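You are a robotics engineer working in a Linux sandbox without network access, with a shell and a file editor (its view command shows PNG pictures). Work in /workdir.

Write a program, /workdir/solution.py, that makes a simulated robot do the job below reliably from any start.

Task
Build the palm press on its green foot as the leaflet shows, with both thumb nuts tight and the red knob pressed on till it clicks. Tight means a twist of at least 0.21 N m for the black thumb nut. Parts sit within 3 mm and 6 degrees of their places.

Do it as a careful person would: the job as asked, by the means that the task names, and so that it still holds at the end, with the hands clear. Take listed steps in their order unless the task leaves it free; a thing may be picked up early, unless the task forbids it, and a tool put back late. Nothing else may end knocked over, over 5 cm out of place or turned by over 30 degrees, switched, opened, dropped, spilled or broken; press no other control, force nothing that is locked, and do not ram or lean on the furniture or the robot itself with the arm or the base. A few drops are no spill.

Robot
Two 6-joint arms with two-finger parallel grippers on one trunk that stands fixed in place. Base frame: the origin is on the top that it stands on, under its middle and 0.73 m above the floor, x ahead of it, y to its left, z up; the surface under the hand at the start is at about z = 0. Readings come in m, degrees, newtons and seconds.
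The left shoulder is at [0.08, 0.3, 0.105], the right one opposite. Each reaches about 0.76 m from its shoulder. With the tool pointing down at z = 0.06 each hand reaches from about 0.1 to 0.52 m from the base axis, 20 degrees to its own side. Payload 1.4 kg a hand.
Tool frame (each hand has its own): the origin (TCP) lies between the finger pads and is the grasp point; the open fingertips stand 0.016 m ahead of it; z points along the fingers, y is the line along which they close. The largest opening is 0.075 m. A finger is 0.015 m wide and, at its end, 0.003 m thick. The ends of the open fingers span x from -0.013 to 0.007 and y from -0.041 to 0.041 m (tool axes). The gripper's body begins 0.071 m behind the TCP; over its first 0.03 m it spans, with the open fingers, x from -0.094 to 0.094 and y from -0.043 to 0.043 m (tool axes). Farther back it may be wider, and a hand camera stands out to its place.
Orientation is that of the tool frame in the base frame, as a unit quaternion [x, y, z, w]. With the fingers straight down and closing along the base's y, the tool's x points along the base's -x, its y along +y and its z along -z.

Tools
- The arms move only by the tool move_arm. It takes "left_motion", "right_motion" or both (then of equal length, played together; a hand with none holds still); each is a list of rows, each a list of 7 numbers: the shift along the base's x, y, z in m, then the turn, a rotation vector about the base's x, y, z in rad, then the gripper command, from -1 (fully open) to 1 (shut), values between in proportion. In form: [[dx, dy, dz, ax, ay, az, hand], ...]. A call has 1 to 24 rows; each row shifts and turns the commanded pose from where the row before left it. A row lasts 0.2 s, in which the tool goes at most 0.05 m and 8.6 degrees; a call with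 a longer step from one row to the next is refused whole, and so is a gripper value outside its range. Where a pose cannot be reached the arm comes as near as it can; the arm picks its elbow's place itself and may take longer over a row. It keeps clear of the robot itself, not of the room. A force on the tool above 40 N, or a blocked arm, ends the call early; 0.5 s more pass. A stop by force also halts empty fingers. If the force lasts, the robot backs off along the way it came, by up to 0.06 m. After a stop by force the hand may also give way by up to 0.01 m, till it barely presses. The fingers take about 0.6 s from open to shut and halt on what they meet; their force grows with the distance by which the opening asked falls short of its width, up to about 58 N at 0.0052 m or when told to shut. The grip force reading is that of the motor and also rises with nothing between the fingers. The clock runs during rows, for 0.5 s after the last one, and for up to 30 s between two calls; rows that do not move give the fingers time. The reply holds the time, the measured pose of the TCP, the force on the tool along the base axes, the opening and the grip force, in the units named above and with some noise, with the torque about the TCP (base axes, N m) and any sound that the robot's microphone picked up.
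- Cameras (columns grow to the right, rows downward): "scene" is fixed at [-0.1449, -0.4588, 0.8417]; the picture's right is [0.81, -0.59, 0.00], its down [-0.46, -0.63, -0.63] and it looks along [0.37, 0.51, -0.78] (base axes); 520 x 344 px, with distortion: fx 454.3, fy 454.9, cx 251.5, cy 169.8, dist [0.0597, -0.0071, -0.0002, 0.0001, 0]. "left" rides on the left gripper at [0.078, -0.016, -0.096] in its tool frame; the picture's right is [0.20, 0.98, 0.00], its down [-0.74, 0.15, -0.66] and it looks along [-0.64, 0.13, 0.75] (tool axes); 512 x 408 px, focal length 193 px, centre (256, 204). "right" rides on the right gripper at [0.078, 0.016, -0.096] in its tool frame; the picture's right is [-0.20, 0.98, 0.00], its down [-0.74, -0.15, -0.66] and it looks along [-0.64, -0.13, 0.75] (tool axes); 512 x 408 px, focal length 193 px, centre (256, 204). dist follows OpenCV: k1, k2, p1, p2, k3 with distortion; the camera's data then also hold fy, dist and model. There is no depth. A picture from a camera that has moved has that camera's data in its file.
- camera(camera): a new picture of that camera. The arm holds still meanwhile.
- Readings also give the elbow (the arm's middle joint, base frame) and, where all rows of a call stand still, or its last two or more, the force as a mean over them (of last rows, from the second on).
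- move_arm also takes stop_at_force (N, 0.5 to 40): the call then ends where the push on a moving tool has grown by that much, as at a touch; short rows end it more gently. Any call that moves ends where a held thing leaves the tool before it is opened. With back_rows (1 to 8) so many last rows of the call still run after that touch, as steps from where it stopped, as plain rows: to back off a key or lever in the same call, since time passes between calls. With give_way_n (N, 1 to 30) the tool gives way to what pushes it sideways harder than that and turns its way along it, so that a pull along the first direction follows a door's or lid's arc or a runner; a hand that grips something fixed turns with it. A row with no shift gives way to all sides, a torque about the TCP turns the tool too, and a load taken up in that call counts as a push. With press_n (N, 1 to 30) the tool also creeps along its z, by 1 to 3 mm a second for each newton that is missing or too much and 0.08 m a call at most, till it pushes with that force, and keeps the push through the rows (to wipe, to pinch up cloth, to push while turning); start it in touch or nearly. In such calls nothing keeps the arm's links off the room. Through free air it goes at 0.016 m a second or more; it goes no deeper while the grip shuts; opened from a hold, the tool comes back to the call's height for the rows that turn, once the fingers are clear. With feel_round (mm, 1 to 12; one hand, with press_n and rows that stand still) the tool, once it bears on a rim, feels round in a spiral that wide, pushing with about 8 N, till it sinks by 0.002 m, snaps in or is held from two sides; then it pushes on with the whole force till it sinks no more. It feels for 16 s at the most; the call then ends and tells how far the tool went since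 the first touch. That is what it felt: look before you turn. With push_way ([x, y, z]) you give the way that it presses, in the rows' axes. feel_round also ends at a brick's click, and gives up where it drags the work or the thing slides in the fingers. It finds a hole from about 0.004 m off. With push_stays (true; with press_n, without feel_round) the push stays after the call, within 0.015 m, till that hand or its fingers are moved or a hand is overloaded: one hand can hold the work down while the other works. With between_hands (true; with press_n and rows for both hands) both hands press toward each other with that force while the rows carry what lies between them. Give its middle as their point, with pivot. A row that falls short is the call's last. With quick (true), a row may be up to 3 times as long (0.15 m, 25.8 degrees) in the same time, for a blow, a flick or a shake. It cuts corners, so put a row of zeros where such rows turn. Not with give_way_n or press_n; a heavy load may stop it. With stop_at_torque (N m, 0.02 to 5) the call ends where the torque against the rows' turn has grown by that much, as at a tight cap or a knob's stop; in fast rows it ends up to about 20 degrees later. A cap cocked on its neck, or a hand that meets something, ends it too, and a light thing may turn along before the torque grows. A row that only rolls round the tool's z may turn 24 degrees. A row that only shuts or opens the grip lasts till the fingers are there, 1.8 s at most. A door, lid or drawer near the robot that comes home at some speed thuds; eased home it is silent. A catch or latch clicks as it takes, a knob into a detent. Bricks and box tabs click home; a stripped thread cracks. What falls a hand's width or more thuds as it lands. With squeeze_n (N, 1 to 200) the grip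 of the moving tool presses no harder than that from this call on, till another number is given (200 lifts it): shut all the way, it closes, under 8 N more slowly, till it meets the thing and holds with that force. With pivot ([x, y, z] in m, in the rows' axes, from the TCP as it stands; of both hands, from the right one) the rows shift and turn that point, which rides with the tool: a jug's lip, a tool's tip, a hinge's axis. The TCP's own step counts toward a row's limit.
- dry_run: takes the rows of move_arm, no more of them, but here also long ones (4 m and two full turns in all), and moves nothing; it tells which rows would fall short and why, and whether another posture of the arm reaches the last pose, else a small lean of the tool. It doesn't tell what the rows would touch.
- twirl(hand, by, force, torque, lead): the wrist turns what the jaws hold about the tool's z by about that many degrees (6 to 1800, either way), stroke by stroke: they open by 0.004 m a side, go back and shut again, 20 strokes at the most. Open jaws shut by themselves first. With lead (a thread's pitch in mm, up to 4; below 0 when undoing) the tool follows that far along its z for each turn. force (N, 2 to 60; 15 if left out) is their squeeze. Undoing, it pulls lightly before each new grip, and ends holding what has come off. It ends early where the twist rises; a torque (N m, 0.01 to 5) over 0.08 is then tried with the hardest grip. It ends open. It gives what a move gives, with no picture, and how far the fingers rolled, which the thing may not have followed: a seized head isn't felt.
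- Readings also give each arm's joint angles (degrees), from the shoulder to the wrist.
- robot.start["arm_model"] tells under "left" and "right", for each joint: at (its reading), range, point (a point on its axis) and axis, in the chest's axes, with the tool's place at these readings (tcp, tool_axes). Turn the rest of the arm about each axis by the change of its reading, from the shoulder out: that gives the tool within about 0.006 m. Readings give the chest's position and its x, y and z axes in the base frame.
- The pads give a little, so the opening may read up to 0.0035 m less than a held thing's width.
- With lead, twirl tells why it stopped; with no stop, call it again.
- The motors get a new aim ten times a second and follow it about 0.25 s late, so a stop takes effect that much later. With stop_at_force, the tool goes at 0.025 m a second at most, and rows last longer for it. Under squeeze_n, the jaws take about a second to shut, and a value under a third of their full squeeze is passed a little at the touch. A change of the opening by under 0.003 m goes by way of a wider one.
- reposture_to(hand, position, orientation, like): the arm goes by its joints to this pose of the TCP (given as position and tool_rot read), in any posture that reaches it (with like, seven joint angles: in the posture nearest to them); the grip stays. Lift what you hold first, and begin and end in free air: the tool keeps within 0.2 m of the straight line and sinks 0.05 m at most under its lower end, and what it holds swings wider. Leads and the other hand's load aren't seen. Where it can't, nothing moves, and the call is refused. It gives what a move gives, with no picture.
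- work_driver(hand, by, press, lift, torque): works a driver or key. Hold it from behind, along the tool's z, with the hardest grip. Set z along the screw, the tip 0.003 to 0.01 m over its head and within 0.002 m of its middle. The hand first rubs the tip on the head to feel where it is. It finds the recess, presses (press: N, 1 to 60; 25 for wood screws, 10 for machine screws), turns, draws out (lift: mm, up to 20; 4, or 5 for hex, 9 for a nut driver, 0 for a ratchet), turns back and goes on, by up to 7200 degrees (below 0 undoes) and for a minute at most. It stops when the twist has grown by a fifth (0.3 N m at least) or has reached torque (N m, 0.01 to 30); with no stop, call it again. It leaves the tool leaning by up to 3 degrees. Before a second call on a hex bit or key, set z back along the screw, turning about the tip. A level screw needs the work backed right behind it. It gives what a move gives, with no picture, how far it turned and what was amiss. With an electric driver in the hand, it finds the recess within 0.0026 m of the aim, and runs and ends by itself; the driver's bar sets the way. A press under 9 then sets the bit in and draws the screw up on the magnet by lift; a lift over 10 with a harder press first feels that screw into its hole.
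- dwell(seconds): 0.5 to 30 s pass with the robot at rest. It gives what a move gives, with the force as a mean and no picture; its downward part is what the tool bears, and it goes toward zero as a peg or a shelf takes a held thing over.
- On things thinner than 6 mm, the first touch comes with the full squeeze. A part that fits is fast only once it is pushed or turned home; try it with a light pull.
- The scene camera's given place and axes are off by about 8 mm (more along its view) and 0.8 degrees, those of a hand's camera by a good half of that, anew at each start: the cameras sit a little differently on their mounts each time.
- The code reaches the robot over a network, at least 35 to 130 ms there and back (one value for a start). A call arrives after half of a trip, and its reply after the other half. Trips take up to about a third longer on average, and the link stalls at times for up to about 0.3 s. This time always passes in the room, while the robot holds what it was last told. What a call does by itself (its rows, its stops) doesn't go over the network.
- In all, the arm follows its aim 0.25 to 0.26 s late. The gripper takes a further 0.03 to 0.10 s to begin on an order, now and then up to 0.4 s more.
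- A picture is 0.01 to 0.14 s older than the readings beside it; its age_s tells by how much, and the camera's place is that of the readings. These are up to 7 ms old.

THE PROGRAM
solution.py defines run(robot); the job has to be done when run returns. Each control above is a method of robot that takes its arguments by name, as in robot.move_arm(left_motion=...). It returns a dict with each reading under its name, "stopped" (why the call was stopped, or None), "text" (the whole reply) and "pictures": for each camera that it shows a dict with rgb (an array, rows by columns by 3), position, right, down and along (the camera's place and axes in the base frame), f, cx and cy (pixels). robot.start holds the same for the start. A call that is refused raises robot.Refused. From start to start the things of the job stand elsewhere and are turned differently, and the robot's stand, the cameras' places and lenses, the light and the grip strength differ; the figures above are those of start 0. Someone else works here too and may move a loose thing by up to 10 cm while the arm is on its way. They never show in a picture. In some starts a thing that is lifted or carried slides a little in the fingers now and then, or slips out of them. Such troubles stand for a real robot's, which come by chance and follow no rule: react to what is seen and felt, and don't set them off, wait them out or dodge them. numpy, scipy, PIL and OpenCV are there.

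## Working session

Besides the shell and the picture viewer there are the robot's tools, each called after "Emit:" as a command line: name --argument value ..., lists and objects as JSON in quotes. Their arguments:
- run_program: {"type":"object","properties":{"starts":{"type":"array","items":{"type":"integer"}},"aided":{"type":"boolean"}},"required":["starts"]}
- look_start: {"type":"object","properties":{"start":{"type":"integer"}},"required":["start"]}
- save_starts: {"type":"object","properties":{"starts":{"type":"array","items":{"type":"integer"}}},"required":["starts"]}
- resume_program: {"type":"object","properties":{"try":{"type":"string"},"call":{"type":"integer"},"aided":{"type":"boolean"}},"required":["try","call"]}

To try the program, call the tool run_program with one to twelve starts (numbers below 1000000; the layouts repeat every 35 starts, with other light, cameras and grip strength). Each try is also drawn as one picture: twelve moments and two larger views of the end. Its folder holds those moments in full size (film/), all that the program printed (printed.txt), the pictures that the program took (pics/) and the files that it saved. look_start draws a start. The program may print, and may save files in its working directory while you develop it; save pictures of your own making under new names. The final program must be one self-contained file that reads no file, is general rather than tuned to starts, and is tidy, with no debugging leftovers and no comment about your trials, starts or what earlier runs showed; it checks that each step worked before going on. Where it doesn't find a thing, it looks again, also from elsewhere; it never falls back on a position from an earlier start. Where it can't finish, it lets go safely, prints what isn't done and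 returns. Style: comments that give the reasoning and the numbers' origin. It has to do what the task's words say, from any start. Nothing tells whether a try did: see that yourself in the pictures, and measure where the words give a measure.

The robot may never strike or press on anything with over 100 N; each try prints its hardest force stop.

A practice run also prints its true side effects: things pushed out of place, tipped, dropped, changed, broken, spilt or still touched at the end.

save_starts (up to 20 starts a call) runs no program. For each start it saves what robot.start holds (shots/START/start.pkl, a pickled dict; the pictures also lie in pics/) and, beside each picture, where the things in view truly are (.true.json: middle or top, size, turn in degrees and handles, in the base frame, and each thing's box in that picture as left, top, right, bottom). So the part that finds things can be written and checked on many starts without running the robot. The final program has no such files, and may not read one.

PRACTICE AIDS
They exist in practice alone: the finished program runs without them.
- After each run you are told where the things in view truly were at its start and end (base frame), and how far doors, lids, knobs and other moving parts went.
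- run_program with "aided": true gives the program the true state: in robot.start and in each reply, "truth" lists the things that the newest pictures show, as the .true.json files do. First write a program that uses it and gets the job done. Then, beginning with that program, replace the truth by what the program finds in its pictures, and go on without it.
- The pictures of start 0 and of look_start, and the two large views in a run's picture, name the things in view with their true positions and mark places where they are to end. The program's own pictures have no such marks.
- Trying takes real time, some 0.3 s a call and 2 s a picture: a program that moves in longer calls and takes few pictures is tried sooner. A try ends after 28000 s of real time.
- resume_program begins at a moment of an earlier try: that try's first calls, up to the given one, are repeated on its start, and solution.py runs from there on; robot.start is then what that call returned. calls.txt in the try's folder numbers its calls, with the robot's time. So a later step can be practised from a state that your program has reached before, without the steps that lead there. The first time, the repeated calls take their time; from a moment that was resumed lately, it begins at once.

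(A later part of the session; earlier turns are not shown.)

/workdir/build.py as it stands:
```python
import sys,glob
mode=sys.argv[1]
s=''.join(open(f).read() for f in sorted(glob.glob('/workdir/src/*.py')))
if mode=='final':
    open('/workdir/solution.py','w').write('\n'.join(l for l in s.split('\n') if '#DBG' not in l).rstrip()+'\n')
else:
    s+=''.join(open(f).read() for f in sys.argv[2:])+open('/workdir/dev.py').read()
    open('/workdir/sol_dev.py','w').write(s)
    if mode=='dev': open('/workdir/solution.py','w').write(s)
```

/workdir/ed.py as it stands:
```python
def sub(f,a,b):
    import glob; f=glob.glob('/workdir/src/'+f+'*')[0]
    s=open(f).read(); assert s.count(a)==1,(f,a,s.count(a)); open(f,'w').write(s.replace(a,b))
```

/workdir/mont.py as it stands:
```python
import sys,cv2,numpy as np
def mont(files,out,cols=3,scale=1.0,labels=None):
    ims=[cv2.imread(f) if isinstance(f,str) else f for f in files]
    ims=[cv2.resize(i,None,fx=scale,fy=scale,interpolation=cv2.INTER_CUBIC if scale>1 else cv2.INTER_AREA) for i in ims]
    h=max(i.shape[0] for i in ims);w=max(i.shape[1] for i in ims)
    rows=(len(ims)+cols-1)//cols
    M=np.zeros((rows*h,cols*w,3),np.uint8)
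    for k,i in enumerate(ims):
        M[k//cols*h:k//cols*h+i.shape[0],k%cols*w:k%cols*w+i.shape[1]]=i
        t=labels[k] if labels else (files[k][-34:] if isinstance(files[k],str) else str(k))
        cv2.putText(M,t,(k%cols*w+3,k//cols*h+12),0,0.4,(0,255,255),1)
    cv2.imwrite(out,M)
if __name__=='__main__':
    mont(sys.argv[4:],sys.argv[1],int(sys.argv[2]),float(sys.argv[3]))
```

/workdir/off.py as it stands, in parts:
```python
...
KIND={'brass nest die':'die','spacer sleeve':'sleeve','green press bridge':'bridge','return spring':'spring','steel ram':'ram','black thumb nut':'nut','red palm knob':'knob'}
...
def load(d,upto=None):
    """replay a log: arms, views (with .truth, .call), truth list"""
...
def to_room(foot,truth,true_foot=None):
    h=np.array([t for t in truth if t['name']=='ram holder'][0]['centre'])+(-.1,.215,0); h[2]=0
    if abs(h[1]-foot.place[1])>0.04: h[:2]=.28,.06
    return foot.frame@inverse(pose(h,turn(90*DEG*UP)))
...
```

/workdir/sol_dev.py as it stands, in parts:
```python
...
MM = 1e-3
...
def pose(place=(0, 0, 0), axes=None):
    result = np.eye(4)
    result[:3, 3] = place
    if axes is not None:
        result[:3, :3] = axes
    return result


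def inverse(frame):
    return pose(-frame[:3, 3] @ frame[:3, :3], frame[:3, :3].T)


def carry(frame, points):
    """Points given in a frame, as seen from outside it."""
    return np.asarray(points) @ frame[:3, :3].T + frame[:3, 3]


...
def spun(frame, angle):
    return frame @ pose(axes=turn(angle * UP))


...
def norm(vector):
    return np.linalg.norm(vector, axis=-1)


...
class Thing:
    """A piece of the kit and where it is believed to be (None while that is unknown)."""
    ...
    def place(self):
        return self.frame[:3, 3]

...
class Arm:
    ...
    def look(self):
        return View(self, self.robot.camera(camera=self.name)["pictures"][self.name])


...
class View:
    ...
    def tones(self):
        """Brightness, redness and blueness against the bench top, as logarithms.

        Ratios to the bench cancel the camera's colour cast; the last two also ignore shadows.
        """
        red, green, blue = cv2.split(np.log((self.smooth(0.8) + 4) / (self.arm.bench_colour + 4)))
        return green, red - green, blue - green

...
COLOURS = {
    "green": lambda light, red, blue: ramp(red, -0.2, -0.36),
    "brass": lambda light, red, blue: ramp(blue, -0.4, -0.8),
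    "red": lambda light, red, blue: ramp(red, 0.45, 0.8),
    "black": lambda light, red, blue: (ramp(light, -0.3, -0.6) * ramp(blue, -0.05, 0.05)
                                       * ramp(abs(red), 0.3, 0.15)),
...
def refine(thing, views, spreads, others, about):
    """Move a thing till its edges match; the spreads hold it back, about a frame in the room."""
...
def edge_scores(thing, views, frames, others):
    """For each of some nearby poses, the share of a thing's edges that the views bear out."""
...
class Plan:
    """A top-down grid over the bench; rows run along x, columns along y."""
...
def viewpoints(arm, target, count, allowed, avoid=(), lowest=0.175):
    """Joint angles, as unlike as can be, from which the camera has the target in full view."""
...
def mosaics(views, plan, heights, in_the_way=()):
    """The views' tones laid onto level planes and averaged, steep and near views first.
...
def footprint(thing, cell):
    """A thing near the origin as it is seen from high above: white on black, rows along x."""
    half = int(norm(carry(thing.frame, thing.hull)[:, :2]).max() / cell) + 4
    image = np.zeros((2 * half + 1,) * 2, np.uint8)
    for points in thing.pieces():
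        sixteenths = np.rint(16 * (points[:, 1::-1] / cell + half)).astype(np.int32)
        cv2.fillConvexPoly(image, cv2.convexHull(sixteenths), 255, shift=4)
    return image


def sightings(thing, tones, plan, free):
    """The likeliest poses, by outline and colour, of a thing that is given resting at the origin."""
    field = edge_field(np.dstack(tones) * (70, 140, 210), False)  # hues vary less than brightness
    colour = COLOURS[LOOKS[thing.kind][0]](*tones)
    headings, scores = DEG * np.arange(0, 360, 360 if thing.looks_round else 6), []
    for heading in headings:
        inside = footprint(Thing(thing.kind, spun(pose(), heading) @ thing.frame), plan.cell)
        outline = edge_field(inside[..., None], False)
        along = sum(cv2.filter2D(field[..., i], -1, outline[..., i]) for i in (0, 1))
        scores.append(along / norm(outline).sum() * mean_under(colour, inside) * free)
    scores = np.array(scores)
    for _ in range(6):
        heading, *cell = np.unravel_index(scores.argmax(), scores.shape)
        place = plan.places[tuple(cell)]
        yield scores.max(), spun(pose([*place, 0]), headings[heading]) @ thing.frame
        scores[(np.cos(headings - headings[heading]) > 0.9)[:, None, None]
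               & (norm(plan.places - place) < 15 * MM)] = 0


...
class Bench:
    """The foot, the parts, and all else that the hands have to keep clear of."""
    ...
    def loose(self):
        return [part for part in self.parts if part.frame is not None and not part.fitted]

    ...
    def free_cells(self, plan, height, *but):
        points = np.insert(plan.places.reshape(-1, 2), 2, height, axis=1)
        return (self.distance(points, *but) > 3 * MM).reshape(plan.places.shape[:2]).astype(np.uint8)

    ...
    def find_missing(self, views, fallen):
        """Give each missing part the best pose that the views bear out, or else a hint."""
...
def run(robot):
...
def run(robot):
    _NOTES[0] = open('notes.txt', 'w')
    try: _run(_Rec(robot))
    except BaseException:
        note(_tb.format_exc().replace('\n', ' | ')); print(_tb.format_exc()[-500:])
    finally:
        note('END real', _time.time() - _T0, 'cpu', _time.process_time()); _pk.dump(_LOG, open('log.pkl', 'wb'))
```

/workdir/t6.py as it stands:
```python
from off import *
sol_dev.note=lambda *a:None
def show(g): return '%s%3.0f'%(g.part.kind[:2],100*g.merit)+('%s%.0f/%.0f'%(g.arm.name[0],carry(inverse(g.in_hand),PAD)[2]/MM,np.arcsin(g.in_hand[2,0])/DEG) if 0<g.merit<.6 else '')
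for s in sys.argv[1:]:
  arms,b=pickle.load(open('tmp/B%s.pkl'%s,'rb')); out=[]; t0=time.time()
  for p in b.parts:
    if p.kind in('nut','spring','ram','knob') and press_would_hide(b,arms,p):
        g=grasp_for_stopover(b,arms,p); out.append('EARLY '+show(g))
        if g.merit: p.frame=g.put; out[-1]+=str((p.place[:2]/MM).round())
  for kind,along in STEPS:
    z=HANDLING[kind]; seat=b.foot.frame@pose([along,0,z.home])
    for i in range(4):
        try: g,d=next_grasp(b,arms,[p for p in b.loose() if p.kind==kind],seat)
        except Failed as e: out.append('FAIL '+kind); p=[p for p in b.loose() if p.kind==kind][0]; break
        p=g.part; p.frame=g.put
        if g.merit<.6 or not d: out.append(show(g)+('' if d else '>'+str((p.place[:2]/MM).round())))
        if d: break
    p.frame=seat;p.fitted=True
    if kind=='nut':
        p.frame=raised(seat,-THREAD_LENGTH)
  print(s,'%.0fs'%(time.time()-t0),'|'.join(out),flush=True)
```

```bash
cd /workdir && export OMP_NUM_THREADS=1 OPENBLAS_NUM_THREADS=1 && python3 - <<'E'
from ed import sub
sub('d_','''            best, moved.frame, back = scores.max(), spun(frames[scores.argmax()], angle), -angle
    refine(moved, views, spreads, others, pose(moved.middle) if about is None else about)
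    return spun(moved.frame, back), edge_scores(moved, views, [moved.frame], others)[0]
''','''            best, moved.frame = scores.max(), spun(frames[scores.argmax()], angle)
    refine(moved, views, spreads, others, pose(moved.middle) if about is None else about)
    back = thing.wire * np.arctan2(*(inverse(moved.frame) @ thing.frame)[1::-1, 0])
    return spun(moved.frame, back), edge_scores(moved, views, [moved.frame], others)[0]
''')
sub('i_','''                    views.append(arm.look())
        return views

    def check_resting''','''                    views.append(arm.look())
            if len(views) > 1:
                break
        return views

    def check_resting''')
sub('i_','viewpoints(arm, spot, 3 - len(views), allowed','viewpoints(arm, spot, 3, allowed')
sub('i_','"""Three views of a spot by the handier arm, or as many as there is a safe way to."""','"""Some views of a spot, by the handier arm if that has a safe way to them."""')
E
python3 build.py x; cat > t17.py <<'E'
from off import *
N=[]; sol_dev.note=lambda *a:N.append(a)
for s in map(int,sys.argv[1:]):
    arms,views,foot,truth=pickle.load(open('tmp/S%d.pkl'%s,'rb')); foot=Thing('foot',foot.frame); T=to_room(foot,truth)
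    b=Bench(views,foot); b.find_missing(views,False); out=[]
    for p in b.parts:
        f=p.frame if p.frame is not None else p.hints[0] if p.hints else pose()
        e=min([norm(carry(T,t['centre'])[:2]-f[:2,3]) for t in truth if KIND.get(t['name'])==p.kind]+[1])
        if e>.003 or p.frame is None: out.append('%s %s %.0f'%(p.kind,'hint' if p.frame is None else 'ERR',e/MM))
    if out or abs(b.wall-foot.place[1]+.61)>.008: print(s,out,'wall %.3f'%(b.wall-foot.place[1]))
    for a in arms: a.barred=[]; a.__dict__.pop('held',0); a.grasp=None
    pickle.dump((arms,b),open('tmp/B%d.pkl'%s,'wb'))
E
sed -i 's/g\.in_hand/g.hold.in_hand/g; s/raised(seat,-THREAD_LENGTH)/raised(seat,-.0075)/; s/except Failed/except Hopeless/' t6.py
(python3 t17.py $(seq 0 2 34) & python3 t17.py $(seq 1 2 33); wait) 2>&1 | tail -20;  (python3 t6.py $(seq 0 2 34) & python3 t6.py $(seq 1 2 33); wait) 2>&1 | sort -n | cut -c1-200
```

```text
23 ['spring hint 380'] wall -0.605
25 ['sleeve hint 124'] wall -0.611
31 ['spring hint 2'] wall -0.614
0 ['spring ERR 3'] wall -0.608
6 ['sleeve hint 281'] wall -0.606
14 ['spring hint 1'] wall -0.609
22 ['sleeve hint 387'] wall -0.611
24 ['sleeve hint 350'] wall -0.610
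30 ['ram hint 0'] wall -0.611
                                                  ~~~~~~~~~~~~~~~~^^^^^^^^^^
                                           ~~~~~~~~~~~^^^^^^^^^^^^^^^^^^
                   ~~~~~~^^
               key=lambda grasp: grasp.merit)
              ~~~~^^^^^^^^^^^^^^^^^^^^
             ~~~~~~~~~~^^^^^^^^^^^^^^^^^^^^^^^^^^^^^^^^^^^^^^^^^^^^^^^^^^^^
           ~~~~~~^~~~~~~~~~~~~~~~~~~~~~~~~~~~~
    best = first = direct()
    frames = [spun(frame, angle * DEG) for angle in range(0, 360, 10)]
    if p.kind in('nut','spring','ram','knob') and press_would_hide(b,arms,p):
    later = ease()
    return choose_grasp(bench, arms, part, look_alikes(part, part.frame), 0.03).merit
    return frame @ pose(axes=turn(angle * UP))
    return max((grasp_for_seat(bench, arms, part, seat) for part in parts),
    try: g,d=next_grasp(b,arms,[p for p in b.loose() if p.kind==kind],seat)
  File "/workdir/sol_dev.py", line 1459, in look_alikes
  File "/workdir/sol_dev.py", line 1552, in direct
  File "/workdir/sol_dev.py", line 1555, in next_grasp
  File "/workdir/sol_dev.py", line 1576, in ease
  File "/workdir/sol_dev.py", line 1579, in press_would_hide
  File "/workdir/sol_dev.py", line 85, in spun
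  File "/workdir/t6.py", line 13, in <module>
  File "/workdir/t6.py", line 7, in <module>
0 10s br 55r14/10|sp 54l29/-30
Traceback (most recent call last):
Traceback (most recent call last):
ValueError: matmul: Input operand 0 does not have enough dimensions (has 0, gufunc core with signature (n?,k),(k,m?)->(n?,m?) requires 1)
ValueError: max() iterable argument is empty
1 13s 
2 4s 
3 5s br 58r14/20
4 5s 
5 14s EARLY nu 91[ 305. -245.]|nu 42l18/-40
7 5s 
9 8s br 59l28/0>[330. 235.]
11 5s 
13 12s sp 58l29/-20
15 9s 
17 10s 
19 9s 
21 18s EARLY nu 48r18/0[140. -45.]|sp 46r29/-10
```

```bash
cd /workdir && export OMP_NUM_THREADS=1 OPENBLAS_NUM_THREADS=1 && cat > t28.py <<'E'
from off import *
ims=[];lab=[]
for s in (6,22,24,25):
    arms,views,foot,truth=pickle.load(open('tmp/S%d.pkl'%s,'rb')); T=to_room(foot,truth); _,b=pickle.load(open('tmp/B%d.pkl'%s,'rb'))
    for t in truth:
        p=carry(T,t['centre'])
        if KIND.get(t['name'])=='sleeve' and min(norm(q.middle-p) for q in b.loose())>.01:
            plan=Plan(p[:2]-.06,p[:2]+.0599,2*MM); tones=mosaics(views,plan,[.075])[0]; fr=b.free_cells(plan,.005)
            th=Thing('sleeve',pose())
            print(s,p,fr[30,30],[(round(float(a),2),((f[:2,3]-p[:2])/MM).round()) for a,f in sightings(th,tones,plan,fr)][:3],'col %.2f'%COLOURS['steel'](*tones)[26:35,26:35].mean())
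            im=np.clip(np.dstack([tones[0]+tones[2]*3,tones[0],tones[0]+tones[1]*3])*100+128,0,255).astype(np.uint8)
            ims.append(cv2.resize(im[::-1,::-1].copy(),None,fx=4,fy=4)); lab.append(str(s))
mont(ims,'tmp/m.png',4,1,lab)
E
python3 t28.py
```

```text
6 [0.43  0.041 0.038] 1 [(0.22, array([0., 2.])), (0.16, array([ 4., 34.])), (0.13, array([22., 16.]))] col 0.86
22 [0.45  0.191 0.038] 1 [(0.24, array([0., 0.])), (0.24, array([ 12., -40.])), (0.19, array([-16.,  30.]))] col 0.91
24 [0.422 0.124 0.038] 1 [(0.17, array([ 4., 34.])), (0.15, array([ 16., -34.])), (0.15, array([ 2., -2.]))] col 0.86
25 [0.118 0.22  0.038] 1 [(0.23, array([0., 0.])), (0.1, array([-54., -16.])), (0.07, array([-28.,   2.]))] col 0.75
```

View /workdir/tmp/m.png

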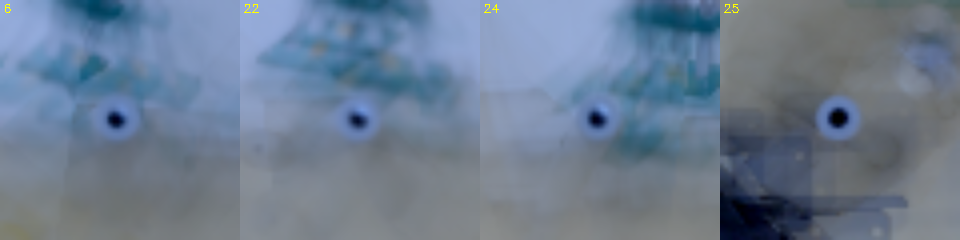

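```bash
cd /workdir && export OMP_NUM_THREADS=1 OPENBLAS_NUM_THREADS=1 && python3 - <<'E'
from ed import sub
sub('f_','''255, shift=4)
    return image
''','''255, shift=4)
    if thing.kind in ("sleeve", "nut") and thing.looks_round:  # the bore is their clearest mark
        image[np.hypot(*(np.indices(image.shape) - half)) * cell < thing.solids[0].bore] = 0
    return image
''')
sub('f_','for _ in range(6):\n        heading','for _ in range(10):\n        heading')
E
python3 build.py x; sed -i "s/^    for a in arms: a.barred/    for p in b.missing(): p.frame=pose([*carry(T,[t for t in truth if KIND.get(t['name'])==p.kind][0]['centre'])[:2],0])\n&/" t17.py
(python3 t17.py $(seq 0 2 34) & python3 t17.py $(seq 1 2 33); wait) 2>&1 | tail -20;  (python3 t6.py $(seq 0 2 34) & python3 t6.py $(seq 1 2 33); wait) 2>&1 | sort -n | grep -v "s $" | tail -30| cut -c1-200
```

```text
23 ['spring hint 380'] wall -0.605
31 ['spring hint 2'] wall -0.614
0 ['spring ERR 3'] wall -0.608
14 ['spring hint 1'] wall -0.609
30 ['ram hint 0'] wall -0.611
0 11s br 55r14/10|sp 54l29/-30
3 5s br 58r14/20
5 15s EARLY nu 91[ 305. -245.]|nu 42l18/-40
6 6s di 25l23/-10
9 8s br 59l28/0>[330. 235.]
10 10s di 79>[205. -90.]
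12 8s di 32r23/-20|br 66>[ 275. -360.]
13 11s sp 58l29/-20
14 11s di 54l23/-30
16 13s nu 40l15/-10
18 9s di 54l23/-20
20 23s EARLY nu 58l18/30[ 235. -165.]|sl 98>[145. -25.]
21 15s EARLY nu 48r18/0[140. -45.]|sp 46r29/-10
22 14s EARLY nu 76[105. 100.]|di 80>[ 175. -110.]
23 12s sl 97>[115. -75.]|br 29r14/10|ra 50r86/30
25 13s di 98>[ 165. -105.]|sl 48r66/40|nu 41l18/-40
27 12s di 36r23/-30|br 59l14/10
29 11s EARLY nu 83[310. 150.]
31 9s di 97>[135. -70.]
32 13s nu 51l18/-20
33 5s di 27r23/-20
```

```bash
cd /workdir && cp -r src src_v4 && python3 build.py dev
```

```text
(no output)
```

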